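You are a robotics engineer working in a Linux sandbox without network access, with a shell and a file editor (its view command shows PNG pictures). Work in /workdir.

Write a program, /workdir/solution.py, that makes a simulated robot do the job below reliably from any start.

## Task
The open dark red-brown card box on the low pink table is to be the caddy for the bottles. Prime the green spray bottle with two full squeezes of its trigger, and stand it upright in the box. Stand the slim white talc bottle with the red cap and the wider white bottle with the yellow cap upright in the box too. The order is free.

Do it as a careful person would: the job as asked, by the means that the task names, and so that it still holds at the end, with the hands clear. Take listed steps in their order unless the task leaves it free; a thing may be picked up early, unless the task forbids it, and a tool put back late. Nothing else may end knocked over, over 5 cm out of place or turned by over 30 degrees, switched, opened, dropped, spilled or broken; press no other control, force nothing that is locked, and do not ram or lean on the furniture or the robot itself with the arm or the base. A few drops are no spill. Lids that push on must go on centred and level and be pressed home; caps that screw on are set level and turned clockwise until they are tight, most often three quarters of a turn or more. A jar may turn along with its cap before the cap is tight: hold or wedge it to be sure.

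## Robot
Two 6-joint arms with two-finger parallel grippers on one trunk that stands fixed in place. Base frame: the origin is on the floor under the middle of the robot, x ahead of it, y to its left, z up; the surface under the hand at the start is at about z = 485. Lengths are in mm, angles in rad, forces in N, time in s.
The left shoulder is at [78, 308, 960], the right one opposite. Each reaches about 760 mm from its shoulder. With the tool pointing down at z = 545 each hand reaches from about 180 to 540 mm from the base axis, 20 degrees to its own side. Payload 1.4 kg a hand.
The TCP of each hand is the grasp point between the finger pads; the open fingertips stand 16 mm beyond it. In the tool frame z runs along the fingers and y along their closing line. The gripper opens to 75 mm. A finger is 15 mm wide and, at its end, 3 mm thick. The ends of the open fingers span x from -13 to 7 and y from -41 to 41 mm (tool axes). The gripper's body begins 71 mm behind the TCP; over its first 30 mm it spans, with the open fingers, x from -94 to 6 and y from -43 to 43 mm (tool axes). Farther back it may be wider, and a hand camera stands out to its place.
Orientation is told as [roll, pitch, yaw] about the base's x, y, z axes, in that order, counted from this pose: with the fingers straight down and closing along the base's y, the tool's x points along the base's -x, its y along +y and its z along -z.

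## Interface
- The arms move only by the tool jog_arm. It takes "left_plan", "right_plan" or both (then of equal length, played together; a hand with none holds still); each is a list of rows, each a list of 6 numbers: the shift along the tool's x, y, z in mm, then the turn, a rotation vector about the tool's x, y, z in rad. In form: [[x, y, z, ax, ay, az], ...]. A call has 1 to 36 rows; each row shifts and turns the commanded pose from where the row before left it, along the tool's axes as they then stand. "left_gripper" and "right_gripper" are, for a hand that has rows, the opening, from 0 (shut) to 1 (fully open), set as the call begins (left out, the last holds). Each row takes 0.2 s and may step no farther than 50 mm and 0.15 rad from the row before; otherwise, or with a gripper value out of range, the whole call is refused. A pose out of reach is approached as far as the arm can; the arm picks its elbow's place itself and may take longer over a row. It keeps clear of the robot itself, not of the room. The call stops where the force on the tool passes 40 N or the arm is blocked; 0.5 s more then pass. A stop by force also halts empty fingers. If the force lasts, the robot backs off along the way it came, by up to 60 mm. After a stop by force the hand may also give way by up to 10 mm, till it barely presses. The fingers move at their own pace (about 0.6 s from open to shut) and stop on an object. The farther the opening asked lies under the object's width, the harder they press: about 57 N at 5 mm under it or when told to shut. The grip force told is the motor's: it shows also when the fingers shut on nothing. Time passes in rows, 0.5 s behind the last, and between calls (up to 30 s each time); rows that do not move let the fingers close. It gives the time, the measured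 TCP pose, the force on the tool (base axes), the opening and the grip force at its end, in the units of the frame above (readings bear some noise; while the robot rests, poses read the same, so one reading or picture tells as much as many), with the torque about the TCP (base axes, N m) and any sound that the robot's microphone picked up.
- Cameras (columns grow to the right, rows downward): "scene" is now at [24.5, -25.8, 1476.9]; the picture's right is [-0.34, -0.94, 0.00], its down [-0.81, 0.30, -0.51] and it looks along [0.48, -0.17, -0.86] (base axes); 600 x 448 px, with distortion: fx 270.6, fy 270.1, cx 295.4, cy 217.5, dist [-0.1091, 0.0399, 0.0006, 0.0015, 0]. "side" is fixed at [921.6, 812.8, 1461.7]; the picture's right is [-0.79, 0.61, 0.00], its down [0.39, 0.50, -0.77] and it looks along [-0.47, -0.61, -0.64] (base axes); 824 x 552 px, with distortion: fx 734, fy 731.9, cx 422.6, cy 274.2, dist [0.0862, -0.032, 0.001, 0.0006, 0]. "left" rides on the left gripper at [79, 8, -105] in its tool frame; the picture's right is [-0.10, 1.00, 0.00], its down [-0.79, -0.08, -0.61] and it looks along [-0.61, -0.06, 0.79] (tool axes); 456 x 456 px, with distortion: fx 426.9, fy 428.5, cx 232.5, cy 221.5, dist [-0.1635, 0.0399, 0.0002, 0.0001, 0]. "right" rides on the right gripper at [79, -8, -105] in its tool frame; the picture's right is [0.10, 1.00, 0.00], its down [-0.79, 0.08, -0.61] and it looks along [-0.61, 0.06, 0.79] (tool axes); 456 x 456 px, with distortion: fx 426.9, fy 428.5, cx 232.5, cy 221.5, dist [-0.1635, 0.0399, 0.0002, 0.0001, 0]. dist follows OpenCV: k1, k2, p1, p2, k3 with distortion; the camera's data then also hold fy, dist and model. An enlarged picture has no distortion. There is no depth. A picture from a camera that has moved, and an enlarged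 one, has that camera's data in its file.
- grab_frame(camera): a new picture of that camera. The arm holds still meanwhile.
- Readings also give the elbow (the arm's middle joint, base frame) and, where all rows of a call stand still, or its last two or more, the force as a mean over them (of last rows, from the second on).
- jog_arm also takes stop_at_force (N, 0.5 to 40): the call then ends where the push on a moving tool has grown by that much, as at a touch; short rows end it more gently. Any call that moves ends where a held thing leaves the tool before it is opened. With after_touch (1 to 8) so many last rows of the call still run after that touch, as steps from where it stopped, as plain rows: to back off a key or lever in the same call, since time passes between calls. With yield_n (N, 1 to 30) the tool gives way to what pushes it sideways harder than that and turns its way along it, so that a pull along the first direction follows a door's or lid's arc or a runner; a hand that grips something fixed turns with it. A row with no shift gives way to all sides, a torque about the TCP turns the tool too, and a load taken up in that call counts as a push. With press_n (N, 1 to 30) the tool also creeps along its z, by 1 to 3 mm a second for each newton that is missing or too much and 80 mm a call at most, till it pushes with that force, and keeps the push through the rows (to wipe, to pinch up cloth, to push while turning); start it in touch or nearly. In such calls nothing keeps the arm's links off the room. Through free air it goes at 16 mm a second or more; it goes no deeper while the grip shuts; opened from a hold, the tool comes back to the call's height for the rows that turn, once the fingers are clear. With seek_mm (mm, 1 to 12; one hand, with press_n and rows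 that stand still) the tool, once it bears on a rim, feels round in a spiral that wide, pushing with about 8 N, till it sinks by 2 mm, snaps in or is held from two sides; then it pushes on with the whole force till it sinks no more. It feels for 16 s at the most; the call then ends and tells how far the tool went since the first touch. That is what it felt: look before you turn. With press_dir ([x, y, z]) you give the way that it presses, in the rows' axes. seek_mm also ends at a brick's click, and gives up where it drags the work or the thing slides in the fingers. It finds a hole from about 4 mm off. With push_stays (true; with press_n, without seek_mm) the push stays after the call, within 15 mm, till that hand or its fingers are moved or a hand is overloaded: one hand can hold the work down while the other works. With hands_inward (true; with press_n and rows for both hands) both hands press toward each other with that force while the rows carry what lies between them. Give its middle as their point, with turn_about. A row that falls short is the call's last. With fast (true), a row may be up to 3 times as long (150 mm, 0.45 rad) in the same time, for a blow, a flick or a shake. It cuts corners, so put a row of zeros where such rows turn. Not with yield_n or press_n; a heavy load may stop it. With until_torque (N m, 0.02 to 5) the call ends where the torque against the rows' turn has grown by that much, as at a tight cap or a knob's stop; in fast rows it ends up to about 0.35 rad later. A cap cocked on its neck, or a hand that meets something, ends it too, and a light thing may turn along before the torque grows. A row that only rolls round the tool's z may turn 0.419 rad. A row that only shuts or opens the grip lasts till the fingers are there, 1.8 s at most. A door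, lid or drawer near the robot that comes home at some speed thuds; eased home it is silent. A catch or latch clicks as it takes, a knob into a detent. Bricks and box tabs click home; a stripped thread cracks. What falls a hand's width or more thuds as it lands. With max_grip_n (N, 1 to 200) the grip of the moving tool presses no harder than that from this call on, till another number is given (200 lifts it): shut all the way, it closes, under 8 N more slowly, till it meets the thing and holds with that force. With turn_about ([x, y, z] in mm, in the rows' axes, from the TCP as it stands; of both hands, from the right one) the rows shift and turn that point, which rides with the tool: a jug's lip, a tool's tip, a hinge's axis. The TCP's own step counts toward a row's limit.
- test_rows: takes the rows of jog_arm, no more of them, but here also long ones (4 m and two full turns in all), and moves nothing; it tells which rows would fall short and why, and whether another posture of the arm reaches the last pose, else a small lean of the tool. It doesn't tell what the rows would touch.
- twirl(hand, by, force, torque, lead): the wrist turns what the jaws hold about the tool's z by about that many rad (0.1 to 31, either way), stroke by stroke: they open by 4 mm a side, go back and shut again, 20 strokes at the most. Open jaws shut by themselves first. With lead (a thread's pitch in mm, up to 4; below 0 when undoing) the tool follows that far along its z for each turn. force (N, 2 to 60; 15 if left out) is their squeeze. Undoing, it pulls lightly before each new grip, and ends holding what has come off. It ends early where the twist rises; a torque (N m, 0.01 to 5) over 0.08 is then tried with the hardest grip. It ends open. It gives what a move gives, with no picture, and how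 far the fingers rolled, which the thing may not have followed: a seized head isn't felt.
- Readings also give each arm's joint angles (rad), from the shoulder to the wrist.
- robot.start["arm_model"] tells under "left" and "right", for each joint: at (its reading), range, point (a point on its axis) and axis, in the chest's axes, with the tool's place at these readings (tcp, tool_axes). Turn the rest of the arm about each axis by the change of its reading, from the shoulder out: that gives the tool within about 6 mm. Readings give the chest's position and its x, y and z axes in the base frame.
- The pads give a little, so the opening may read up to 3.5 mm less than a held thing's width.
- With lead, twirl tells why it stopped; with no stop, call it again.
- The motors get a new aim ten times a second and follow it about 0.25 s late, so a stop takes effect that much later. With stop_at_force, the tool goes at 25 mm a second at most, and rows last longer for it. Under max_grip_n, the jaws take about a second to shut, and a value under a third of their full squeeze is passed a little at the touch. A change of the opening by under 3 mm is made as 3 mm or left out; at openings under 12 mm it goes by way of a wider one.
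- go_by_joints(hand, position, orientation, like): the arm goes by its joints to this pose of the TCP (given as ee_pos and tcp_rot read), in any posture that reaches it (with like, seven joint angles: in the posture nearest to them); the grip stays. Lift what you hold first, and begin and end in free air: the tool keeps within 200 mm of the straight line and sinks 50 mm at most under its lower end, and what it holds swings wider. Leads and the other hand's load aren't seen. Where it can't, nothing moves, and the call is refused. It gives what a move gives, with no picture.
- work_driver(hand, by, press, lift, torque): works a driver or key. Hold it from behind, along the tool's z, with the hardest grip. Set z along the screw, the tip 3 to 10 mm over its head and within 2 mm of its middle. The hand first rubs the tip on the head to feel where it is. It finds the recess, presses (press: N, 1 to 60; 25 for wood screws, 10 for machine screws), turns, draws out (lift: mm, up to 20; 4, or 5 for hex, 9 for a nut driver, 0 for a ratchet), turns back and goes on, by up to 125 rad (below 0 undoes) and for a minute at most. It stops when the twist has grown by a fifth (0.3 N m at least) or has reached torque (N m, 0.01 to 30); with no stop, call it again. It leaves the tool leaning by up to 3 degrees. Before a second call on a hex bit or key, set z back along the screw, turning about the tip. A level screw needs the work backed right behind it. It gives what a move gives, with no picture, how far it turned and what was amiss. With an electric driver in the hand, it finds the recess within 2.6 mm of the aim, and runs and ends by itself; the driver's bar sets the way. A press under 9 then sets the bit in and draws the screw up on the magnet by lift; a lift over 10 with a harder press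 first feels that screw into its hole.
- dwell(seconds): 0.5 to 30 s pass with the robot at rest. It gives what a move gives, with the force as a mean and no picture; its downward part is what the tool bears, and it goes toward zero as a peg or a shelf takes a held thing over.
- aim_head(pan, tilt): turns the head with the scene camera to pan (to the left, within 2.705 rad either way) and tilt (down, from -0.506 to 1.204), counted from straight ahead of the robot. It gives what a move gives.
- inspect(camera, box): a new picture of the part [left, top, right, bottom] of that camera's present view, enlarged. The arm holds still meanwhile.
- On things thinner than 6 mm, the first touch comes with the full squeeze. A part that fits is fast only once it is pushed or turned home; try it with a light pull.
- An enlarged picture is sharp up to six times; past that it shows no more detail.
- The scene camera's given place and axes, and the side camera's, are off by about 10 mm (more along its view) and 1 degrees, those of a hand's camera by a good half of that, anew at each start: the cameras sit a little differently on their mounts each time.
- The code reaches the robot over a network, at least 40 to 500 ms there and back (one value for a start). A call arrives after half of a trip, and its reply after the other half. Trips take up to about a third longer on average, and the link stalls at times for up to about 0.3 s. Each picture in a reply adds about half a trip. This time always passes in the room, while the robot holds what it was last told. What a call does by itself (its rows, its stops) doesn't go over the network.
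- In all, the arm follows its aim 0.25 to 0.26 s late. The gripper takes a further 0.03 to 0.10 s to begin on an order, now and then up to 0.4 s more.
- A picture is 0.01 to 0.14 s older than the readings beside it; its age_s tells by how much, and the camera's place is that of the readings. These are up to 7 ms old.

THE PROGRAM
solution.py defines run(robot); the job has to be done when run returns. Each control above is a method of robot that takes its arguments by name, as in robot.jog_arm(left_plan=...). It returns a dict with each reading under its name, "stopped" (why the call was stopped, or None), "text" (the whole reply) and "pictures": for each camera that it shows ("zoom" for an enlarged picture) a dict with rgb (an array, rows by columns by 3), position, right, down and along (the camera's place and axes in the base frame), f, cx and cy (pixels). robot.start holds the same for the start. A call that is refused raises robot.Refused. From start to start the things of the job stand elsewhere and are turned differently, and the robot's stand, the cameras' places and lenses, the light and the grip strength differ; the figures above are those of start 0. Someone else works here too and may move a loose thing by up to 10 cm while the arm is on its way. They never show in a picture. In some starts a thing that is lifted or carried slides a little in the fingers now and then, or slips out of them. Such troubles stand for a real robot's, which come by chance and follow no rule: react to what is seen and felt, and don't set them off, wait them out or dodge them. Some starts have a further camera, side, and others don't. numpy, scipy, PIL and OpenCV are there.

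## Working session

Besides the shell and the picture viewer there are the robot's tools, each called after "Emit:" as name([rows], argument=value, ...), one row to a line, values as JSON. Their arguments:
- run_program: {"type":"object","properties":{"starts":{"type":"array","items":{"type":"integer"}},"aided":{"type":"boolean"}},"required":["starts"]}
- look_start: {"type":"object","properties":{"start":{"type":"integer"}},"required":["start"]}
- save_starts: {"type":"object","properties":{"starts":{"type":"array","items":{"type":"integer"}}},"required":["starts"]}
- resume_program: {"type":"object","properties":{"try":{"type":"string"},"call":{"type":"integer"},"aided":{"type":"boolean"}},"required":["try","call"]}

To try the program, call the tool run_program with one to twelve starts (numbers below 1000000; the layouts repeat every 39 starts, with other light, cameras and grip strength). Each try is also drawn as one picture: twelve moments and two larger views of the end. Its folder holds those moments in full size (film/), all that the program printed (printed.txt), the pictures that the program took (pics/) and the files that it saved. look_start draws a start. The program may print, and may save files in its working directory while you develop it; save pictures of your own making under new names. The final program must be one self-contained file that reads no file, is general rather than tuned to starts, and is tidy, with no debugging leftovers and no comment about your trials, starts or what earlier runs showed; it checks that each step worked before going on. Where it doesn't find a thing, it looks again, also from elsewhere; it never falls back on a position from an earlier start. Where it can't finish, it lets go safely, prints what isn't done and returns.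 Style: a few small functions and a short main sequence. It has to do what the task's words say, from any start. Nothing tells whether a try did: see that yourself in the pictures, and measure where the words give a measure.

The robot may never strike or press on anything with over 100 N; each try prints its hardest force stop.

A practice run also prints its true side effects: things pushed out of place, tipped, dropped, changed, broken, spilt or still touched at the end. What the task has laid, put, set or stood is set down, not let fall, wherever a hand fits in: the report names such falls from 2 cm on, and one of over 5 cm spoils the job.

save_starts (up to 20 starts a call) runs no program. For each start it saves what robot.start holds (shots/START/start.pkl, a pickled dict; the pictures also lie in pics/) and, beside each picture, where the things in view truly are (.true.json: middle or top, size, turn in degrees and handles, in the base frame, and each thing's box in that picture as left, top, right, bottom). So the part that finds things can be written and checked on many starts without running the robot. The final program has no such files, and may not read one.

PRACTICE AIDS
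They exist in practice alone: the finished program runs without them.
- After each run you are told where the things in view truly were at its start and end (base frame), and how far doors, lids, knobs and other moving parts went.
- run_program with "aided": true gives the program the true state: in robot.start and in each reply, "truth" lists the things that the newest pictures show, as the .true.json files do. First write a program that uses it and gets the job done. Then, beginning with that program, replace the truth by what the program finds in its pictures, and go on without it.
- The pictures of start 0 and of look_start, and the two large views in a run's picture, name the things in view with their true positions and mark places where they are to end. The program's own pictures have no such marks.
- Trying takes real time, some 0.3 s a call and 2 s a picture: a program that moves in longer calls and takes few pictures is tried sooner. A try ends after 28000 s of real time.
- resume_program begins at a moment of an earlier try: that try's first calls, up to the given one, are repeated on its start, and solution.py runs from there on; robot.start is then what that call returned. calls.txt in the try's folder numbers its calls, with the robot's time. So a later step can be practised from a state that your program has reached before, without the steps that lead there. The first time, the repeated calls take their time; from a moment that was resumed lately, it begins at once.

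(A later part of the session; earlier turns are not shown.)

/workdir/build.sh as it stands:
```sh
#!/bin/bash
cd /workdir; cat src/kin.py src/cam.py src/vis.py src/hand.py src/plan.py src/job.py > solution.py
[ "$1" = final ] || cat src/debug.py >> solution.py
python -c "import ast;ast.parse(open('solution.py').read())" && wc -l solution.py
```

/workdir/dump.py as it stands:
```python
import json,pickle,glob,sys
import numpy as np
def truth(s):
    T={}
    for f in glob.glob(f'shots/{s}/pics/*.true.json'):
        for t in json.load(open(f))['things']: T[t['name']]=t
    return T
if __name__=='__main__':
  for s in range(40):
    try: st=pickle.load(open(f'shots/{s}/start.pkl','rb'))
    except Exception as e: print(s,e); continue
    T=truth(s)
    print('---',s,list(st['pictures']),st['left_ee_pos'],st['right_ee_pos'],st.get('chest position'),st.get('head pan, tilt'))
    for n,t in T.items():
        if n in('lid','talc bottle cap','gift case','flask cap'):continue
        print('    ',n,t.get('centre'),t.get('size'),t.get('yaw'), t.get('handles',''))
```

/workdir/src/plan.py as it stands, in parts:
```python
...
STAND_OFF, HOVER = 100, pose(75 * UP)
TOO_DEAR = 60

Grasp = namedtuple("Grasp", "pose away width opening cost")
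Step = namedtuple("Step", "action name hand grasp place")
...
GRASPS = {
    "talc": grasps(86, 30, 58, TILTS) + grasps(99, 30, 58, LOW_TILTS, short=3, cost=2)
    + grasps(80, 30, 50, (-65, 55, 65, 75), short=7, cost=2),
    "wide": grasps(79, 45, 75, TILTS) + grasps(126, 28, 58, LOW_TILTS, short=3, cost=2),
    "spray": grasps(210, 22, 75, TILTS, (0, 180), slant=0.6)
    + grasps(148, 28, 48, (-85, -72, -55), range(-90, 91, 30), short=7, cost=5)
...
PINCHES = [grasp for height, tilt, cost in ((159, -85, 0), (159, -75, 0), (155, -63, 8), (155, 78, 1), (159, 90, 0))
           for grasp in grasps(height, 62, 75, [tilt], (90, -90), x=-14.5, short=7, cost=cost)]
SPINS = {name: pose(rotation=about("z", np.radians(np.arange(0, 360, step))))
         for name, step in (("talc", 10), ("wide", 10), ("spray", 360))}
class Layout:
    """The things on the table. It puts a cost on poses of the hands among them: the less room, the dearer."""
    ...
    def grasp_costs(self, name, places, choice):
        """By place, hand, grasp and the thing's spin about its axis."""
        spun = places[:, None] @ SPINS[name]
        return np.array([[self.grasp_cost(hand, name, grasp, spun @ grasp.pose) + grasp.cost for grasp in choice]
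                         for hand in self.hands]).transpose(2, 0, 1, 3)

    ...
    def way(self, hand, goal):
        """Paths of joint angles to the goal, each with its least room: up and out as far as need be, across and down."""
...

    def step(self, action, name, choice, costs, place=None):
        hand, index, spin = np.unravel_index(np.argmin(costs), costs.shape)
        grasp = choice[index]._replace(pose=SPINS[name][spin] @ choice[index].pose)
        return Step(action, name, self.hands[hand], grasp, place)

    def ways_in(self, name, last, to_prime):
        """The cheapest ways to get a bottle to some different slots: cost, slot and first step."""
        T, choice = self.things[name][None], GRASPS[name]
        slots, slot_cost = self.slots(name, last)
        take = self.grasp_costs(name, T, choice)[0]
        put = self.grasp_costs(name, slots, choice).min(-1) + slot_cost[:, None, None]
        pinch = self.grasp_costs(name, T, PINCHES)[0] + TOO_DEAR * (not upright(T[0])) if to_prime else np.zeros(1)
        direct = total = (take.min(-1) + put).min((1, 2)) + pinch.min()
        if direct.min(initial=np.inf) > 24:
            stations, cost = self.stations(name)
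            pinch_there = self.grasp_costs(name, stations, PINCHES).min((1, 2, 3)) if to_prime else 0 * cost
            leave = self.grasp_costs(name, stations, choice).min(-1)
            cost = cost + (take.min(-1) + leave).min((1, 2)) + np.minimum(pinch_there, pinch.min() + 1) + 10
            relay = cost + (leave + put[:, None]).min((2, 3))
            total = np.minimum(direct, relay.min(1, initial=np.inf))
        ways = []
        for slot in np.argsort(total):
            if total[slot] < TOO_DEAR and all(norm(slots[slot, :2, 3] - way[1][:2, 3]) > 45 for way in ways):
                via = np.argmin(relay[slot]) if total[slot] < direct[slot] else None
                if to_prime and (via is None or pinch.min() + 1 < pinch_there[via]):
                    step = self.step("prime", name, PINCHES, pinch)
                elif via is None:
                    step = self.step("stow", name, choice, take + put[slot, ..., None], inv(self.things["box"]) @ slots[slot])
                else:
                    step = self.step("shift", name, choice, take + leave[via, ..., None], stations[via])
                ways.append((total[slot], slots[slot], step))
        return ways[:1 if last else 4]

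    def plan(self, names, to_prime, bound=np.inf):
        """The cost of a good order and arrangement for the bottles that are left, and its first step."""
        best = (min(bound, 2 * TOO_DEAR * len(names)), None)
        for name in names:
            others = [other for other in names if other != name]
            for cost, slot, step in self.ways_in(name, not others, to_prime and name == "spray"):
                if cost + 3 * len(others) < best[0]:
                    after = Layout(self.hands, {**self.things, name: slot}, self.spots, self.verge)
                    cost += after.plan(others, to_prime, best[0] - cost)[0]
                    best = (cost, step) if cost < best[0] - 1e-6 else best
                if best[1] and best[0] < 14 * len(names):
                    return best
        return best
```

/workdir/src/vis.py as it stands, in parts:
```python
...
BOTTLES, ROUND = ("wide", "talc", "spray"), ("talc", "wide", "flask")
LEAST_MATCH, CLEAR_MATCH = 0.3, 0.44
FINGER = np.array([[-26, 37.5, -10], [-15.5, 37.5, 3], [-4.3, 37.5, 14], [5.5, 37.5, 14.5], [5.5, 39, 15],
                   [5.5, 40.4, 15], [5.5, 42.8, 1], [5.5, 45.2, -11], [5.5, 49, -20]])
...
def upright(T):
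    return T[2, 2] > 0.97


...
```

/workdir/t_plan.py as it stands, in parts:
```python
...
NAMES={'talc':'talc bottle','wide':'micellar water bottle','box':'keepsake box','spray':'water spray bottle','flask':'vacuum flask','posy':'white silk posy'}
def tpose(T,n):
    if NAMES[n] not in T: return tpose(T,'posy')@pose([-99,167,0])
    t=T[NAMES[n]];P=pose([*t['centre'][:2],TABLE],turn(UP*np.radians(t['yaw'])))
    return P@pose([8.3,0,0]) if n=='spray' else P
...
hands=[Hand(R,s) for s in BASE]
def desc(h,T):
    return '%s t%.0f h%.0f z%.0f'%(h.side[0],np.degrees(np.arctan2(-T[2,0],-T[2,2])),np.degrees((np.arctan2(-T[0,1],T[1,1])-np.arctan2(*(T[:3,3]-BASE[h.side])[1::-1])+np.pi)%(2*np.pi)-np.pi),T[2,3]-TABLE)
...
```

View /workdir/pics/z.png

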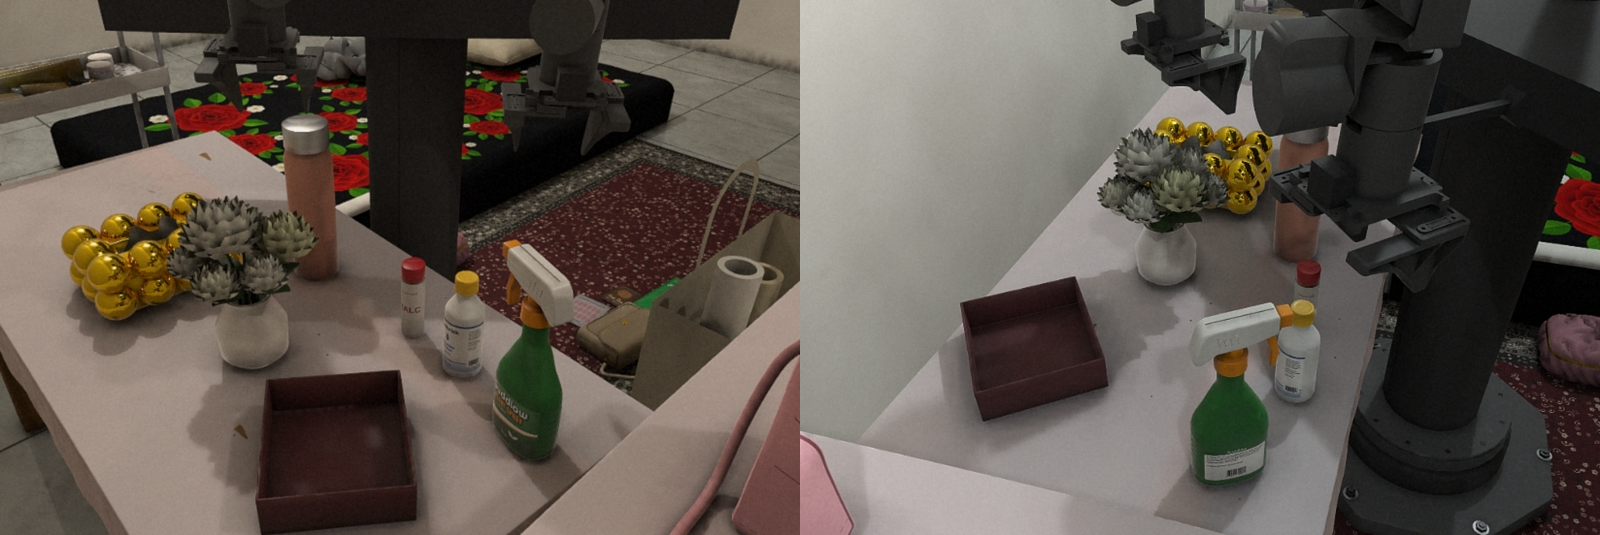

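```bash
cd /workdir; export OMP_NUM_THREADS=1; cat > t_x.py <<'EOF'
exec(open('t_plan.py').read().split("if __name__")[0])
for s in (22,):
  T=truth(s);things={n:tpose(T,n) for n in NAMES};spots=[t[:2,3] for t in things.values()]
  print(T[NAMES['box']]['yaw'])
  for verge in (125,200):
   L=Layout(hands,things,spots,verge)
   for n in BOTTLES:
    Tt=things[n][None];ch=GRASPS[n]
    take=L.grasp_costs(n,Tt,ch)[0].min(-1)
    slots,c=L.slots(n,False);put=L.grasp_costs(n,slots,ch).min(-1)+c[:,None,None]
    print(verge,n)
    for hi,gi in np.argwhere(put.min(0)<60): print('  ',hands[hi].side,gi,'take %.0f put %.0f n%d'%(take[hi,gi],put[:,hi,gi].min(),(put[:,hi,gi]<30).sum()),desc(hands[hi],slots[put[:,hi,gi].argmin()]@ch[gi].pose))
    for cost,slot,step in L.ways_in(n,False,n=='spray'): print('    way',round(cost),(inv(things['box'])@slot)[:2,3],step.action)
EOF
python t_x.py
```

```text
-82.0
125 wide
   left 9 take 3 put 7 n1 l t60 h-51 z79
   left 10 take 139 put 12 n1 l t70 h-51 z78
   left 13 take 3 put 7 n2 l t50 h-51 z128
   left 14 take 3 put 7 n6 l t60 h-51 z127
   left 15 take 4 put 8 n8 l t70 h-51 z126
   left 16 take 6 put 8 n7 l t80 h-51 z126
   right 12 take 2 put 7 n4 r t40 h-108 z129
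   right 13 take 3 put 10 n10 r t50 h-107 z128
   right 14 take 3 put 15 n4 r t60 h-105 z127
   right 15 take 4 put 45 n0 r t70 h-105 z126
    way 10 [-34.  -41.5] stow
    way 14 [ 17.  -41.5] stow
    way 18 [-17.   20.8] stow
125 talc
   left 8 take 1 put 8 n1 l t50 h-51 z86
   left 9 take 2 put 6 n2 l t60 h-51 z86
   left 10 take 10001 put 7 n3 l t70 h-51 z85
   left 13 take 3 put 7 n2 l t50 h-51 z101
   left 14 take 4 put 8 n5 l t60 h-51 z100
   left 15 take 1282 put 8 n5 l t70 h-51 z99
   left 16 take 10003 put 27 n2 l t80 h-51 z99
   left 18 take 3 put 8 n2 l t55 h-51 z84
   left 19 take 134 put 8 n4 l t65 h-51 z82
   right 7 take 0 put 8 n1 r t40 h-109 z87
   right 8 take 1 put 6 n4 r t50 h-109 z86
   right 9 take 5 put 6 n3 r t60 h-108 z86
   right 10 take 1033 put 8 n6 r t70 h-108 z85
   right 12 take 2 put 8 n3 r t40 h-109 z102
   right 13 take 3 put 7 n6 r t50 h-109 z101
   right 14 take 5 put 8 n8 r t60 h-109 z100
   right 15 take 1116 put 9 n6 r t70 h-109 z99
   right 16 take 72 put 27 n2 r t80 h-109 z99
   right 18 take 4 put 8 n8 r t55 h-109 z84
   right 19 take 10003 put 9 n7 r t65 h-109 z82
    way 7 [-43.  -50.5] stow
    way 17 [  0.  -25.2] stow
    way 36 [-43.   0.] stow
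125 spray
   left 8 take 1 put 5 n15 l t50 h-6 z210
   left 9 take 1 put 5 n68 l t60 h-28 z210
   left 10 take 10001 put 7 n48 l t70 h-28 z209
   left 19 take 10001 put 5 n15 l t50 h-6 z210
   left 20 take 10002 put 5 n68 l t60 h-28 z210
   left 21 take 10002 put 7 n48 l t70 h-28 z209
   left 43 take 10007 put 15 n7 l t67 h-29 z153
   left 44 take 10007 put 15 n4 l t78 h-29 z152
   left 46 take 10007 put 12 n6 l t67 h-34 z153
   left 47 take 10007 put 14 n5 l t78 h-33 z152
   left 49 take 10007 put 27 n1 l t67 h-22 z153
   left 50 take 10007 put 27 n1 l t78 h25 z152
   left 52 take 10007 put 15 n8 l t67 h-35 z153
   left 53 take 10007 put 15 n8 l t78 h-35 z152
   left 55 take 10007 put 25 n3 l t67 h-24 z153
   left 56 take 10006 put 24 n1 l t78 h-25 z152
   left 58 take 10006 put 15 n7 l t67 h-29 z153
   left 59 take 10006 put 15 n4 l t78 h-29 z152
   right 6 take 10000 put 10 n6 r t30 h-11 z212
   right 7 take 10000 put 6 n34 r t40 h-35 z211
   right 8 take 10000 put 5 n46 r t50 h-38 z210
   right 9 take 21 put 5 n61 r t60 h-38 z210
   right 10 take 10001 put 8 n41 r t70 h-39 z209
   right 17 take 10001 put 9 n6 r t30 h-11 z212
   right 18 take 10002 put 6 n34 r t40 h-35 z211
   right 19 take 10002 put 5 n46 r t50 h-38 z210
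   right 20 take 10002 put 5 n61 r t60 h-38 z210
   right 21 take 10002 put 8 n41 r t70 h-39 z209
   right 43 take 10006 put 12 n16 r t67 h-34 z153
   right 46 take 10007 put 12 n16 r t67 h-39 z153
   right 49 take 10007 put 13 n19 r t67 h-29 z153
   right 52 take 10007 put 13 n22 r t67 h-23 z153
   right 55 take 10007 put 12 n20 r t67 h-30 z153
   right 58 take 10007 put 12 n16 r t67 h-34 z153
200 wide
   left 9 take 1 put 7 n1 l t60 h-51 z79
   left 10 take 31 put 12 n1 l t70 h-51 z78
   left 13 take 3 put 7 n2 l t50 h-51 z128
   left 14 take 3 put 7 n6 l t60 h-51 z127
   left 15 take 3 put 8 n8 l t70 h-51 z126
   left 16 take 6 put 8 n7 l t80 h-51 z126
   right 12 take 2 put 7 n4 r t40 h-108 z129
   right 13 take 3 put 10 n10 r t50 h-107 z128
   right 14 take 3 put 15 n4 r t60 h-105 z127
   right 15 take 4 put 45 n0 r t70 h-105 z126
    way 8 [-34.  -41.5] stow
    way 14 [ 17.  -41.5] stow
    way 18 [-17.   20.8] stow
200 talc
   left 8 take 1 put 8 n1 l t50 h-51 z86
   left 9 take 2 put 6 n2 l t60 h-51 z86
   left 10 take 4 put 7 n3 l t70 h-51 z85
   left 13 take 3 put 7 n2 l t50 h-51 z101
   left 14 take 3 put 8 n5 l t60 h-51 z100
   left 15 take 5 put 8 n5 l t70 h-51 z99
   left 16 take 10003 put 27 n2 l t80 h-51 z99
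   left 18 take 3 put 8 n2 l t55 h-51 z84
   left 19 take 4 put 8 n4 l t65 h-51 z82
   right 7 take 0 put 8 n1 r t40 h-109 z87
   right 8 take 1 put 6 n4 r t50 h-109 z86
   right 9 take 5 put 6 n3 r t60 h-108 z86
   right 10 take 1033 put 8 n6 r t70 h-108 z85
   right 12 take 2 put 8 n3 r t40 h-109 z102
   right 13 take 3 put 7 n6 r t50 h-109 z101
   right 14 take 5 put 8 n8 r t60 h-109 z100
   right 15 take 1116 put 9 n6 r t70 h-109 z99
   right 16 take 72 put 27 n2 r t80 h-109 z99
   right 18 take 4 put 8 n8 r t55 h-109 z84
   right 19 take 10003 put 9 n7 r t65 h-109 z82
    way 7 [-43.  -50.5] stow
    way 17 [  0.  -25.2] stow
    way 36 [-43.   0.] stow
200 spray
   left 8 take 1 put 5 n15 l t50 h-6 z210
   left 9 take 1 put 5 n68 l t60 h-28 z210
   left 10 take 10001 put 7 n48 l t70 h-28 z209
   left 19 take 10001 put 5 n15 l t50 h-6 z210
   left 20 take 10002 put 5 n68 l t60 h-28 z210
   left 21 take 10002 put 7 n48 l t70 h-28 z209
   left 43 take 10007 put 15 n7 l t67 h-29 z153
   left 44 take 10007 put 15 n4 l t78 h-29 z152
   left 46 take 10007 put 12 n6 l t67 h-34 z153
   left 47 take 10007 put 12 n5 l t78 h-34 z152
   left 49 take 10007 put 27 n1 l t67 h-22 z153
   left 50 take 10007 put 27 n1 l t78 h25 z152
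   left 52 take 10007 put 15 n8 l t67 h-35 z153
   left 53 take 10007 put 15 n8 l t78 h-35 z152
   left 55 take 10007 put 25 n3 l t67 h-24 z153
   left 56 take 10006 put 24 n1 l t78 h-25 z152
   left 58 take 10006 put 15 n7 l t67 h-29 z153
   left 59 take 10006 put 15 n4 l t78 h-29 z152
   right 6 take 10000 put 10 n6 r t30 h-11 z212
   right 7 take 10000 put 6 n34 r t40 h-35 z211
   right 8 take 10000 put 5 n46 r t50 h-38 z210
   right 9 take 21 put 5 n61 r t60 h-38 z210
   right 10 take 10001 put 8 n41 r t70 h-39 z209
   right 17 take 10001 put 9 n6 r t30 h-11 z212
   right 18 take 10002 put 6 n34 r t40 h-35 z211
   right 19 take 10002 put 5 n46 r t50 h-38 z210
   right 20 take 10002 put 5 n61 r t60 h-38 z210
   right 21 take 10002 put 8 n41 r t70 h-39 z209
   right 43 take 10006 put 12 n16 r t67 h-34 z153
   right 46 take 10007 put 12 n16 r t67 h-39 z153
   right 49 take 10007 put 13 n19 r t67 h-29 z153
   right 52 take 10007 put 13 n22 r t67 h-23 z153
   right 55 take 10007 put 12 n20 r t67 h-30 z153
   right 58 take 10007 put 12 n16 r t67 h-34 z153
    way 52 [ 16.  -19.7] shift
    way 53 [-32.   -9.9] shift
```

```bash
cd /workdir; python - <<'EOF'
s=open('src/plan.py').read()
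a=s.index('    def ways_in(');b=s.index('    def plan(')
s=s[:a]+'''    def routes(self, name, put, to_prime, stations, fees):
        """By slot, the cost of going on from where the bottle is, and by way of each station; with the grasps' costs."""
        places = np.vstack([self.things[name][None], stations])
        take = self.grasp_costs(name, places, GRASPS[name])
        grip, pinch = take.min(-1), None
        onward = (grip + put[:, None]).min((2, 3))
        if to_prime:
            pinch = self.grasp_costs(name, places, PINCHES) + 2 * TOO_DEAR * (places[:, 2:3, 2:3, None] < PLUMB)
            relayed = (grip[1:] + (fees + onward[:, 1:])[..., None, None]).min(1, initial=np.inf)
            onward = pinch.min((1, 2, 3)) + (grip + np.minimum(put, relayed)[:, None]).min((2, 3))
        return onward + np.r_[0, fees + (grip[0] + grip[1:]).min((1, 2))], take, pinch

    def ways_in(self, name, last, to_prime):
        """The cheapest ways to get a bottle to some different slots: cost, slot and first step."""
        slots, slot_cost = self.slots(name, last)
        put = self.grasp_costs(name, slots, GRASPS[name]).min(-1) + slot_cost[:, None, None]
        stations, fees = self.stations(name)
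        costs, take, pinch = self.routes(name, put, to_prime, stations[:0], fees[:0])
        if costs.min(initial=np.inf) > 24:
            costs, take, pinch = self.routes(name, put, to_prime, stations, fees + RELAY)
        ways = []
        for slot in np.argsort(costs.min(1)):
            via = np.argmin(costs[slot])
            if costs[slot, via] < 1.5 * TOO_DEAR and all(norm(slots[slot, :2, 3] - way[1][:2, 3]) > 45 for way in ways):
                if via:
                    step = self.step("shift", name, take[0] + take[via].min(-1, keepdims=True), stations[via - 1])
                elif to_prime:
                    step = self.step("prime", name, pinch[0])
                else:
                    step = self.step("stow", name, take[0] + put[slot, ..., None], inv(self.things["box"]) @ slots[slot])
                ways.append((costs[slot, via], slots[slot], step))
        return ways[:1 if last else 4]

'''+s[b:]
s=s.replace('''    def step(self, action, name, choice, costs, place=None):
        hand, index, spin = np.unravel_index(np.argmin(costs), costs.shape)
        grasp = choice[index]._replace(pose=SPINS[name][spin] @ choice[index].pose)
        return Step(action, name, self.hands[hand], grasp, place)
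''','''    def step(self, action, name, costs, place=None):
        hand, index, spin = np.unravel_index(np.argmin(costs), costs.shape)
        grasp = (PINCHES if action == "prime" else GRASPS[name])[index]
        return Step(action, name, self.hands[hand], grasp._replace(pose=SPINS[name][spin] @ grasp.pose), place)
''')
s=s.replace('TOO_DEAR = 60\n','RELAY, TOO_DEAR = 10, 60\n')
open('src/plan.py','w').write(s)
s=open('src/vis.py').read()
s=s.replace('return T[2, 2] > 0.97','return T[2, 2] > PLUMB').replace('LEAST_MATCH, CLEAR_MATCH = 0.3, 0.44\n','LEAST_MATCH, CLEAR_MATCH, PLUMB = 0.3, 0.44, 0.97\n')
open('src/vis.py','w').write(s)
EOF
./build.sh; export OMP_NUM_THREADS=1; (python t_plan.py "22,9,12,15,20" > /tmp/p0.txt 2>&1 &) ; timeout 560 python t_plan.py "37,36,29,31,21,30,17" > /tmp/p1.txt 2>&1; sleep 10; cat /tmp/p0.txt /tmp/p1.txt | sort -n | cut -c1-220
```

```text
1233 solution.py
 9 |47 stow w r t30 h86 z76 |41 stow t l t40 h-87 z83 |35 shift s l t-15 h-78 z211 |23 prime s r t-63 h-108 z163 |4 stow s r t-15 h-19 z211 63s
12 |43 stow t r t40 h-16 z83 |37 stow w r t50 h-0 z124 |28 shift s l t67 h32 z149 NECK |6 prime s l t78 h-48 z152 |3 stow s r t30 h-29 z208 54s
15 |40 stow w l t30 h-15 z76 |34 stow t r t30 h-49 z84 |28 shift s l t-15 h-114 z211 |17 prime s r t78 h36 z152 |14 stow s r t67 h38 z149 NECK 17s
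17 |41 stow w r t40 h-45 z76 |34 stow t r t60 h-69 z96 |16 prime s r t78 h-13 z152 |14 stow s r t67 h7 z149 NECK 8s
20 |49 stow w l t40 h-60 z76 |43 stow t l t65 h-27 z78 |29 shift s l t-55 h-76 z156 NECK |5 prime s r t78 h25 z152 |2 stow s l t-15 h4 z211 76s
21 |40 stow w r t30 h-67 z76 |34 stow t l t40 h-40 z83 |28 shift s l t-0 h-33 z210 |15 prime s l t78 h-40 z152 |6 stow s r t-15 h-35 z211 29s
22 |84 stow t r t50 h-66 z82 |78 shift s l t30 h45 z208 |40 prime s r t-63 h114 z163 |27 stow s r t30 h25 z208 |15 stow w l t70 h53 z122 32s
29 |49 stow w l t40 h60 z76 |43 stow t l t40 h-57 z83 |37 shift s l t67 h13 z149 NECK |11 prime s l t-75 h113 z166 |7 stow s r t-15 h107 z211 63s
30 |38 stow w r t40 h-25 z76 |30 shift s l t15 h-14 z209 |24 stow t r t30 h90 z84 |19 shift s r t40 h-35 z207 |7 prime s r t78 h-34 z152 |4 stow s r t40 h55 z207 30s
31 |46 stow t r t-45 h47 z90 |35 stow w r t40 h82 z76 |28 shift s l t67 h15 z149 NECK |6 prime s r t78 h-32 z152 |4 stow s r t50 h58 z206 49s
36 |41 stow w r t40 h17 z76 |35 stow t l t30 h-71 z84 |29 shift s r t-15 h44 z211 |17 prime s l t78 h-58 z152 |14 stow s l t67 h-59 z149 NECK 24s
37 |66 shift t l t15 h-43 z85 |55 stow t r t50 h-27 z82 |48 shift s l t15 h3 z209 |36 prime s l t78 h54 z152 |31 stow s r t67 h-12 z149 NECK |10 stow w r t40 h-15 z125 63s
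```

Emit:
run_program(starts=[12,22,4,9,20,37], aided=true)

```text
start 12: the program ran to its end; ended at 406 s after 211 calls; force stops 0; side effects: spray tipped; spray was dropped, not set down; water spray bottle was let fall 8 cm into its place; picture: runs/014_start12/film.png
truly, at the start (base frame, mm): water spray bottle trigger middle [590.0, 195.0, 665.0], turned to -0.0 degrees (shut 0.0, open 20.0); water spray bottle middle [589.0, 164.0, 597.0], turned -92.0 degrees; gift case top [626.0, -143.0, 489.0], turned 147.0 degrees; talc bottle middle [511.0, -48.0, 538.0], turned 33.0 degrees; micellar water bottle middle [495.0, 71.0, 551.0], turned -170.0 degrees; flask cap middle [281.0, -210.0, 703.0], turned 45.0 degrees; white silk posy middle [469.0, -258.0, 597.0], turned 45.0 degrees; vacuum flask middle [281.0, -210.0, 596.0], turned 45.0 degrees; talc bottle cap middle [511.0, -48.0, 585.0], turned 33.0 degrees; lid middle [495.0, 71.0, 612.0], turned -170.0 degrees; small vase middle [473.0, -261.0, 533.0], turned 45.0 degrees; bubble tissue box middle [315.0, -431.0, 533.0], turned 42.0 degrees; keepsake box middle [626.0, -143.0, 510.0], turned 147.0 degrees
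truly, at the end (base frame, mm): water spray bottle trigger middle [538.0, -181.0, 544.0], turned to -0.0 degrees (shut 0.0, open 20.0); water spray bottle middle [495.0, -124.0, 525.0], turned -162.0 degrees; gift case top [629.0, -142.0, 489.0], turned 147.0 degrees; talc bottle middle [638.0, -207.0, 542.0], turned -14.0 degrees; micellar water bottle middle [620.0, -90.0, 555.0], turned 174.0 degrees; flask cap middle [281.0, -210.0, 703.0], turned 45.0 degrees; white silk posy middle [487.0, -280.0, 598.0], turned 17.0 degrees; bubble tissue box middle [315.0, -431.0, 533.0], turned 42.0 degrees; vacuum flask middle [281.0, -210.0, 596.0], turned 45.0 degrees; small vase middle [472.0, -277.0, 533.0], turned 46.0 degrees
truly, parts that move: water spray bottle trigger turns from 0 (shut) to 20 (open) degrees: -0 at the start, -0 to -0 on the way, -0 at the end
Trouble: the spray bottle doesn't stand where it was put
Not done: the spray bottle has had 0 of its 2 squeezes.
Not done: the spray bottle hasn't been stood in the box.

start 22: the program ran to its end; ended at 599 s after 346 calls; force stops 0; side effects: none; picture: runs/014_start22/film.png
truly, at the start (base frame, mm): water spray bottle trigger middle [582.0, 115.0, 665.0], turned to -0.0 degrees (shut 0.0, open 20.0); water spray bottle middle [608.0, 129.0, 597.0], turned 28.0 degrees; gift case top [661.0, -67.0, 489.0], turned -82.0 degrees; talc bottle middle [440.0, 7.0, 538.0], turned 73.0 degrees; micellar water bottle middle [506.0, 70.0, 551.0], turned 35.0 degrees; flask cap middle [296.0, -140.0, 703.0], turned 45.0 degrees; white silk posy middle [484.0, -188.0, 597.0], turned 45.0 degrees; lid middle [506.0, 70.0, 612.0], turned 35.0 degrees; vacuum flask middle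 [296.0, -140.0, 596.0], turned 45.0 degrees; talc bottle cap middle [440.0, 7.0, 585.0], turned 73.0 degrees; small vase middle [488.0, -191.0, 533.0], turned 45.0 degrees; bubble tissue box middle [329.0, -361.0, 533.0], turned 42.0 degrees; keepsake box middle [661.0, -67.0, 510.0], turned -82.0 degrees
truly, at the end (base frame, mm): water spray bottle trigger middle [660.0, -34.0, 669.0], turned to -0.0 degrees (shut 0.0, open 20.0); water spray bottle middle [690.0, -41.0, 601.0], turned -13.0 degrees; gift case top [662.0, -67.0, 489.0], turned -82.0 degrees; talc bottle middle [614.0, -36.0, 542.0], turned 89.0 degrees; micellar water bottle middle [628.0, -89.0, 555.0], turned -18.0 degrees; flask cap middle [296.0, -140.0, 703.0], turned 45.0 degrees; white silk posy middle [484.0, -188.0, 597.0], turned 45.0 degrees; bubble tissue box middle [329.0, -361.0, 533.0], turned 42.0 degrees; vacuum flask middle [296.0, -140.0, 596.0], turned 45.0 degrees
truly, parts that move: water spray bottle trigger turns from 0 (shut) to 20 (open) degrees: -0 at the start, -0 to 20 on the way, -0 at the end; desk lamp switch slides from 0 (shut) to 2 (open) mm: -0 at the start, -0 to -0 on the way, -0 at the end

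start 4: the program ran to its end; ended at 476 s after 248 calls; force stops 0; side effects: none; picture: runs/014_start4/film.png
truly, at the start (base frame, mm): water spray bottle trigger middle [317.0, 413.0, 665.0], turned to -0.0 degrees (shut 0.0, open 20.0); water spray bottle middle [286.0, 418.0, 597.0], turned 172.0 degrees; gift case top [480.0, 334.0, 489.0], turned 71.0 degrees; talc bottle middle [225.0, -13.0, 538.0], turned -46.0 degrees; micellar water bottle middle [264.0, 189.0, 551.0], turned -144.0 degrees; flask cap middle [258.0, -86.0, 703.0], turned 90.0 degrees; talc bottle cap middle [225.0, -13.0, 585.0], turned -46.0 degrees; white silk posy middle [425.0, 13.0, 597.0], turned 90.0 degrees; vacuum flask middle [258.0, -86.0, 596.0], turned 90.0 degrees; lid middle [264.0, 189.0, 612.0], turned -144.0 degrees; small vase middle [430.0, 14.0, 533.0], turned 90.0 degrees; bubble tissue box middle [438.0, -218.0, 533.0], turned 87.0 degrees; keepsake box middle [480.0, 334.0, 510.0], turned 71.0 degrees
truly, at the end (base frame, mm): water spray bottle trigger middle [498.0, 293.0, 669.0], turned to -0.0 degrees (shut 0.0, open 20.0); water spray bottle middle [496.0, 324.0, 601.0], turned 94.0 degrees; gift case top [480.0, 334.0, 489.0], turned 71.0 degrees; talc bottle middle [554.0, 353.0, 542.0], turned 44.0 degrees; micellar water bottle middle [431.0, 315.0, 555.0], turned -66.0 degrees; keepsake box lid middle [418.0, -681.0, 814.0], turned 90.0 degrees; black compact lid middle [180.0, -660.0, 821.0], turned to -0.0 degrees (shut 0.0, open 120.0); powder compact middle [180.0, -660.0, 810.0], turned -170.0 degrees; lid middle [431.0, 315.0, 616.0], turned -66.0 degrees; glitter pot lid middle [391.0, -596.0, 575.0], turned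 90.0 degrees; lip balm pot lid middle [268.0, -608.0, 579.0], turned 90.0 degrees; flask cap middle [258.0, -86.0, 703.0], turned 90.0 degrees; cotton pad packet middle [330.0, -616.0, 570.0], turned 104.0 degrees; talc bottle cap middle [554.0, 353.0, 589.0], turned 44.0 degrees; face mask sachet middle [338.0, -617.0, 562.0], turned 90.0 degrees; loose powder jar lid middle [486.0, -630.0, 594.0], turned 90.0 degrees
truly, parts that move: water spray bottle trigger turns from 0 (shut) to 20 (open) degrees: -0 at the start, -0 to 20 on the way, -0 at the end; beige compact lid turns from 0 (shut) to 120 (open) degrees: -0 at the start, -0 to -0 on the way, -0 at the end; desk lamp switch slides from 0 (shut) to 2 (open) mm: -0 at the start, -0 to -0 on the way, -0 at the end; black compact lid turns from 0 (shut) to 120 (open) degrees: -0 at the start, -0 to -0 on the way, -0 at the end

start 9: the program ran to its end; ended at 516 s after 285 calls; force stops 0; side effects: none; picture: runs/014_start9/film.png
truly, at the start (base frame, mm): water spray bottle trigger middle [330.0, 57.0, 665.0], turned to -0.0 degrees (shut 0.0, open 20.0); water spray bottle middle [342.0, 85.0, 597.0], turned 67.0 degrees; gift case top [549.0, -126.0, 489.0], turned 96.0 degrees; talc bottle middle [244.0, -94.0, 538.0], turned -41.0 degrees; micellar water bottle middle [365.0, -31.0, 551.0], turned -63.0 degrees; white silk posy middle [340.0, -260.0, 597.0], turned 45.0 degrees; flask cap middle [152.0, -213.0, 703.0], turned 45.0 degrees; lid middle [365.0, -31.0, 612.0], turned -63.0 degrees; talc bottle cap middle [244.0, -94.0, 585.0], turned -41.0 degrees; small vase middle [344.0, -264.0, 533.0], turned 45.0 degrees; vacuum flask middle [152.0, -213.0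, 596.0], turned 45.0 degrees; keepsake box middle [549.0, -126.0, 510.0], turned 96.0 degrees; bubble tissue box middle [186.0, -433.0, 533.0], turned 42.0 degrees
truly, at the end (base frame, mm): water spray bottle trigger middle [509.0, -94.0, 669.0], turned to -0.0 degrees (shut 0.0, open 20.0); water spray bottle middle [523.0, -121.0, 601.0], turned -63.0 degrees; gift case top [549.0, -126.0, 489.0], turned 96.0 degrees; talc bottle middle [507.0, -177.0, 542.0], turned -8.0 degrees; micellar water bottle middle [597.0, -156.0, 555.0], turned 160.0 degrees; white silk posy middle [340.0, -260.0, 597.0], turned 45.0 degrees; flask cap middle [152.0, -213.0, 703.0], turned 45.0 degrees; bubble tissue box middle [186.0, -433.0, 533.0], turned 42.0 degrees; vacuum flask middle [152.0, -213.0, 596.0], turned 45.0 degrees; small vase middle [344.0, -264.0, 533.0], turned 45.0 degrees; talc bottle cap middle [507.0, -177.0, 589.0], turned -8.0 degrees
truly, parts that move: water spray bottle trigger turns from 0 (shut) to 20 (open) degrees: -0 at the start, -0 to 20 on the way, -0 at the end

start 20: the program ran to its end; ended at 549 s after 316 calls; force stops 0; side effects: none; picture: runs/014_start20/film.png
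truly, at the start (base frame, mm): water spray bottle trigger middle [250.0, 353.0, 665.0], turned to -0.0 degrees (shut 0.0, open 20.0); water spray bottle middle [277.0, 369.0, 597.0], turned 31.0 degrees; gift case top [556.0, 96.0, 489.0], turned -123.0 degrees; talc bottle middle [294.0, -96.0, 538.0], turned -6.0 degrees; micellar water bottle middle [255.0, 72.0, 551.0], turned -9.0 degrees; white silk posy middle [425.0, -116.0, 597.0], turned 90.0 degrees; flask cap middle [258.0, -216.0, 703.0], turned 90.0 degrees; talc bottle cap middle [294.0, -96.0, 585.0], turned -6.0 degrees; lid middle [255.0, 72.0, 612.0], turned -9.0 degrees; vacuum flask middle [258.0, -216.0, 596.0], turned 90.0 degrees; small vase middle [430.0, -116.0, 533.0], turned 90.0 degrees; keepsake box middle [556.0, 96.0, 510.0], turned -123.0 degrees; bubble tissue box middle [438.0, -348.0, 533.0], turned 87.0 degrees
truly, at the end (base frame, mm): water spray bottle trigger middle [557.0, 148.0, 669.0], turned to -0.0 degrees (shut 0.0, open 20.0); water spray bottle middle [540.0, 123.0, 601.0], turned -123.0 degrees; gift case top [556.0, 96.0, 489.0], turned -123.0 degrees; talc bottle middle [587.0, 35.0, 542.0], turned 80.0 degrees; micellar water bottle middle [613.0, 103.0, 555.0], turned 80.0 degrees; flask cap middle [258.0, -216.0, 703.0], turned 90.0 degrees; keepsake box lid middle [418.0, -731.0, 814.0], turned 90.0 degrees; black compact lid middle [180.0, -710.0, 821.0], turned to -0.0 degrees (shut 0.0, open 120.0); powder compact middle [180.0, -710.0, 810.0], turned -170.0 degrees; vacuum flask middle [258.0, -216.0, 596.0], turned 90.0 degrees; bubble tissue box middle [438.0, -348.0, 533.0], turned 87.0 degrees; glitter pot lid middle [392.0, -646.0, 575.0],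 turned 90.0 degrees; lip balm pot lid middle [268.0, -658.0, 579.0], turned 90.0 degrees; cotton pad packet middle [330.0, -666.0, 570.0], turned 104.0 degrees; white silk posy middle [425.0, -116.0, 597.0], turned 90.0 degrees; face mask sachet middle [338.0, -667.0, 562.0], turned 90.0 degrees
truly, parts that move: water spray bottle trigger turns from 0 (shut) to 20 (open) degrees: -0 at the start, -0 to 20 on the way, -0 at the end; beige compact lid turns from 0 (shut) to 120 (open) degrees: -0 at the start, -0 to -0 on the way, -0 at the end; black compact lid turns from 0 (shut) to 120 (open) degrees: -0 at the start, -0 to -0 on the way, -0 at the end
Trouble: the hand doesn't get to the spray bottle

start 37: the program ran to its end; ended at 386 s after 194 calls; force stops 0; side effects: none; picture: runs/014_start37/film.png
truly, at the start (base frame, mm): water spray bottle trigger middle [489.0, 170.0, 665.0], turned to -0.0 degrees (shut 0.0, open 20.0); water spray bottle middle [519.0, 162.0, 597.0], turned -14.0 degrees; gift case top [658.0, -104.0, 489.0], turned -9.0 degrees; talc bottle middle [332.0, 25.0, 538.0], turned 142.0 degrees; micellar water bottle middle [401.0, 105.0, 551.0], turned 45.0 degrees; flask cap middle [243.0, -122.0, 703.0], turned 45.0 degrees; white silk posy middle [431.0, -170.0, 597.0], turned 45.0 degrees; lid middle [401.0, 105.0, 612.0], turned 45.0 degrees; vacuum flask middle [243.0, -122.0, 596.0], turned 45.0 degrees; small vase middle [435.0, -173.0, 533.0], turned 45.0 degrees; talc bottle cap middle [332.0, 25.0, 585.0], turned 142.0 degrees; bubble tissue box middle [276.0, -343.0, 533.0], turned 42.0 degrees; keepsake box middle [658.0, -104.0, 510.0], turned -9.0 degrees
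truly, at the end (base frame, mm): water spray bottle trigger middle [489.0, 170.0, 665.0], turned to -0.0 degrees (shut 0.0, open 20.0); water spray bottle middle [519.0, 162.0, 597.0], turned -14.0 degrees; gift case top [658.0, -104.0, 489.0], turned -9.0 degrees; talc bottle middle [634.0, -50.0, 542.0], turned -169.0 degrees; micellar water bottle middle [645.0, -123.0, 555.0], turned -23.0 degrees; flask cap middle [243.0, -122.0, 703.0], turned 45.0 degrees; white silk posy middle [431.0, -170.0, 597.0], turned 45.0 degrees; bubble tissue box middle [276.0, -343.0, 533.0], turned 42.0 degrees
truly, parts that move: water spray bottle trigger turns from 0 (shut) to 20 (open) degrees: -0 at the start, -0 to -0 on the way, -0 at the end
Not done: the spray bottle has had 0 of its 2 squeezes.
Not done: the spray bottle hasn't been stood in the box.
```

```bash
cd /workdir; cut -c1-200 runs/014_start12/log.txt | sed -n '/shift/,$p' | head -50; echo; tail -12 runs/014_start37/log.txt | cut -c1-260; grep -B6 TROUBLE runs/014_start20/log.txt | cut -c1-200
```

```text
 138   258 STEP 1s shift spray l t67 h31 z149
 138   258   way l None l t10 h35 z312 [484. 147.] room [81, 72, 71] lean 0 0.1s
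 142   266  sight 26 l spray  q 0.57 m 2.2 s 1.0 [6.6 3.9 3.9] [-1.2  0.2 -0.7] E [ 0.3 -0.6  0.   2.8  0.7 -0.9] [-10.6  10.3   3.1] err [-15.1  13.2] yaw 0
 142   266   way l None l t67 h37 z188 [477. 141.] room [72, 87, 58] lean 0 0.1s
 149   279  sight 27 l spray  q 0.52 m 4.0 s 1.7 [8.6 0.9 5.1] [-0.9 -2.3  2.6] E [ 0.2 -0.3  0.3  3.5 -0.1 -0. ] [-13.4  10.7   4.5] err [-14.2  13.3] yaw 2
 153   285  sight 28 l spray  q 0.61 m 0.9 s 1.6 [-0.8  1.2  1.8] [ 0.6 -0.1  1.3] E [ 0.  -0.3  0.3  3.4 -0.4 -0.2] [-12.2  12.3   4. ] err [-14.7  13.5] yaw 2
 155   289  at [0.8 0.1 0.5]
 158   292  grip 29.0 52.5 trig -0.0
 161   299   way l spray l t67 h-28 z223 [447. -74.] room [63, 52, 57] lean 6 0.1s
 165   307  hold 31 spray q 0.42 m 2.8 [-4.7  1.9  4.8] [-0.5  1.  -0.9] gap 29.0
 177   322  lower l t67 h-28 z148 60/1 51/1 40/-2 31/-1 21/-1 18/-1 14/-1 10/2 7/-0 7/1 7/1 xy [ 2.6 -2.1] gap 28.8
 183   331  sight 33 l spray UNSEEN q 0.08 m 3.0 s 4.0 [ -1.3 -14.   -4.5] [ 0.6  1.8 -0.5] E [ 0.  -0.3  0.3  3.4 -0.4 -0.2] [-12.2  12.3   4. ] err [-36.9  41.8] yaw -18
 183   331 TROUBLE the spray bottle doesn't stand where it was put
 187   340   way l None l t-0 h-24 z435 [330. 420.] room [14, 43, 84] lean 0 0.0s
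 193   354   way l None l t50 h-12 z128 [420.  62.] room [86, 74, 74] lean 0 0.1s
 198   365  sight 34 l box  q 0.44 m 1.0 s 2.2 [-12.2  -6.9  -7.4] [ 0.1  1.9 -1.5] E [ 0.2 -0.1  0.1  1.8  0.8 -0.1] [-14.8  14.7   1.4] err [-9.8  5.4] yaw 1
 198   365   way l None l t-0 h-24 z435 [330. 420.] room [73, 73, 89] lean 0 0.1s
 201   376   way r None r t-20 h80 z233 [ 464. -108.] room [96, 74, 72] lean 0 0.1s
 206   385  sight 35 r spray  q 0.41 m 9.9 s 0.6 [  7.6   6.  -19.9] [ 4.9 -4.1  6.8] E [ 1.2 -0.1 -0.4  3.5 -2.  -2.2] [ 1.1 -8.   2.2] err [-13.8   3.9] yaw 3 LEAN 82
 206   385 pin 36 spray (array([436., -19.]), 'err [-13.8   3.9] yaw 3 LEAN 82')
 206   385 map 37 |box [ 619. -137.] err [-9.8  5.4] yaw 1 |flask [ 270. -218.] err [-11.4  -7.8] |posy [ 481. -283.] err [-6.1 -2.9] |wide [616. -85.] err [-4.4  4.7] |talc [ 633. -206.] err [-4.7  1
 206   385 STEP 2s None
 210   399   way r None r t-0 h24 z435 [ 330. -420.] room [123, 82, 83] lean 0 0.1s
 211   405 END

 154   325  sight 27 r talc  q 0.63 m 0.9 s 1.6 [ 0.1 -0.3 -0.6] [0.4 1.3 0.1] E [-0.6 -0.3 -0.6  1.7 -1.1 -1.7] [-18.4 -24.8  -6.9] err [-14.3 -28.9]
 156   328  at [0.8 0.2 0. ]
 159   331  grip 28.9 59.6 trig -0.0
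 161   336   way r talc r t50 h-32 z161 [603. -79.] room [54, 33, 26] lean 1 0.1s
 166   342  hold 30 talc q 0.51 m 0.3 [-3.2  0.   0.9] [-0.1 -0.7  0.2] gap 28.9
 166   342  sight 31 r box  q 0.42 m 0.8 s 4.9 [ 4.  -3.3  3.3] [-0.1 -0.6 -0.2] E [-0.4 -0.2 -0.4  2.  -0.9 -1.3] [-17.2 -23.3  -6.2] err [-16.5 -32.6] yaw -1
 180   358  lower r t51 h-32 z87 63/4 55/4 44/-1 33/5 25/4 15/4 12/5 7/4 2/4 -1/1 -3/5 -3/8 xy [1.9 0.9] gap 28.9
 186   367  sight 33 r talc  q 0.66 m 1.5 s 2.0 [5.1 1.7 0.8] [-0.2  1.4  0.1] E [-0.4 -0.2 -0.4  1.6 -1.2 -1.3] [-20.3 -23.9  -8.1] err [-22.9 -28.4]
 189   374   way r None r t-0 h24 z435 [ 330. -420.] room [12, 89, 98] lean 0 0.1s
 194   385 map 34 |box [ 641. -136.] err [-16.8 -32.4] yaw 0 |flask [ 228. -151.] err [-15.4 -28.8] |spray [513. 136.] err [-13.5 -23.5] yaw -1 |posy [ 409. -199.] err [-22.1 -29. ] |wide [ 635. -157.] err [ -9.9 -33.8] |talc [625. -81.] err [ -9.  -31.5]
 194   385 STEP 2s None
 194   385 END
 185   331 STEP 1s prime spray r t78 h25 z152
 185   331   way r None r t20 h32 z329 [342. 150.] room [84, 66, 88] lean 0 0.1s
 189   340  sight 35 r spray  q 0.55 m 4.8 s 1.4 [-10.7   0.8  10.2] [ 0.3 -0.2 -1. ] E [ 0.   0.1  0.5  3.6 -2.4 -4.8] [11.6  3.7  0.1] err [-4.9 10.3] yaw -0
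 189   340   way r None r t78 h28 z172 [328. 201.] room [87, 44, 43] lean 0 0.1s
 191   344  sight 36 r spray  q 0.55 m 2.4 s 1.7 [-0.7 -6.5  6.1] [ 1.  -0.1  2.2] E [-0.1  0.1  0.2  4.6 -3.  -4.8] [ 8.1 11.  -2.2] err [-4.8  9.5] yaw 1
 197   351  sight 37 r spray  q 0.55 m 0.8 s 1.9 [-2.7  0.8  1.4] [0.9 0.3 0.3] E [-0.3  0.1  0.3  4.8 -3.1 -5.1] [ 9.1 11.9 -1.5] err [-5.5  9.5] yaw 1
 201   355 TROUBLE the hand doesn't get to the spray bottle
```

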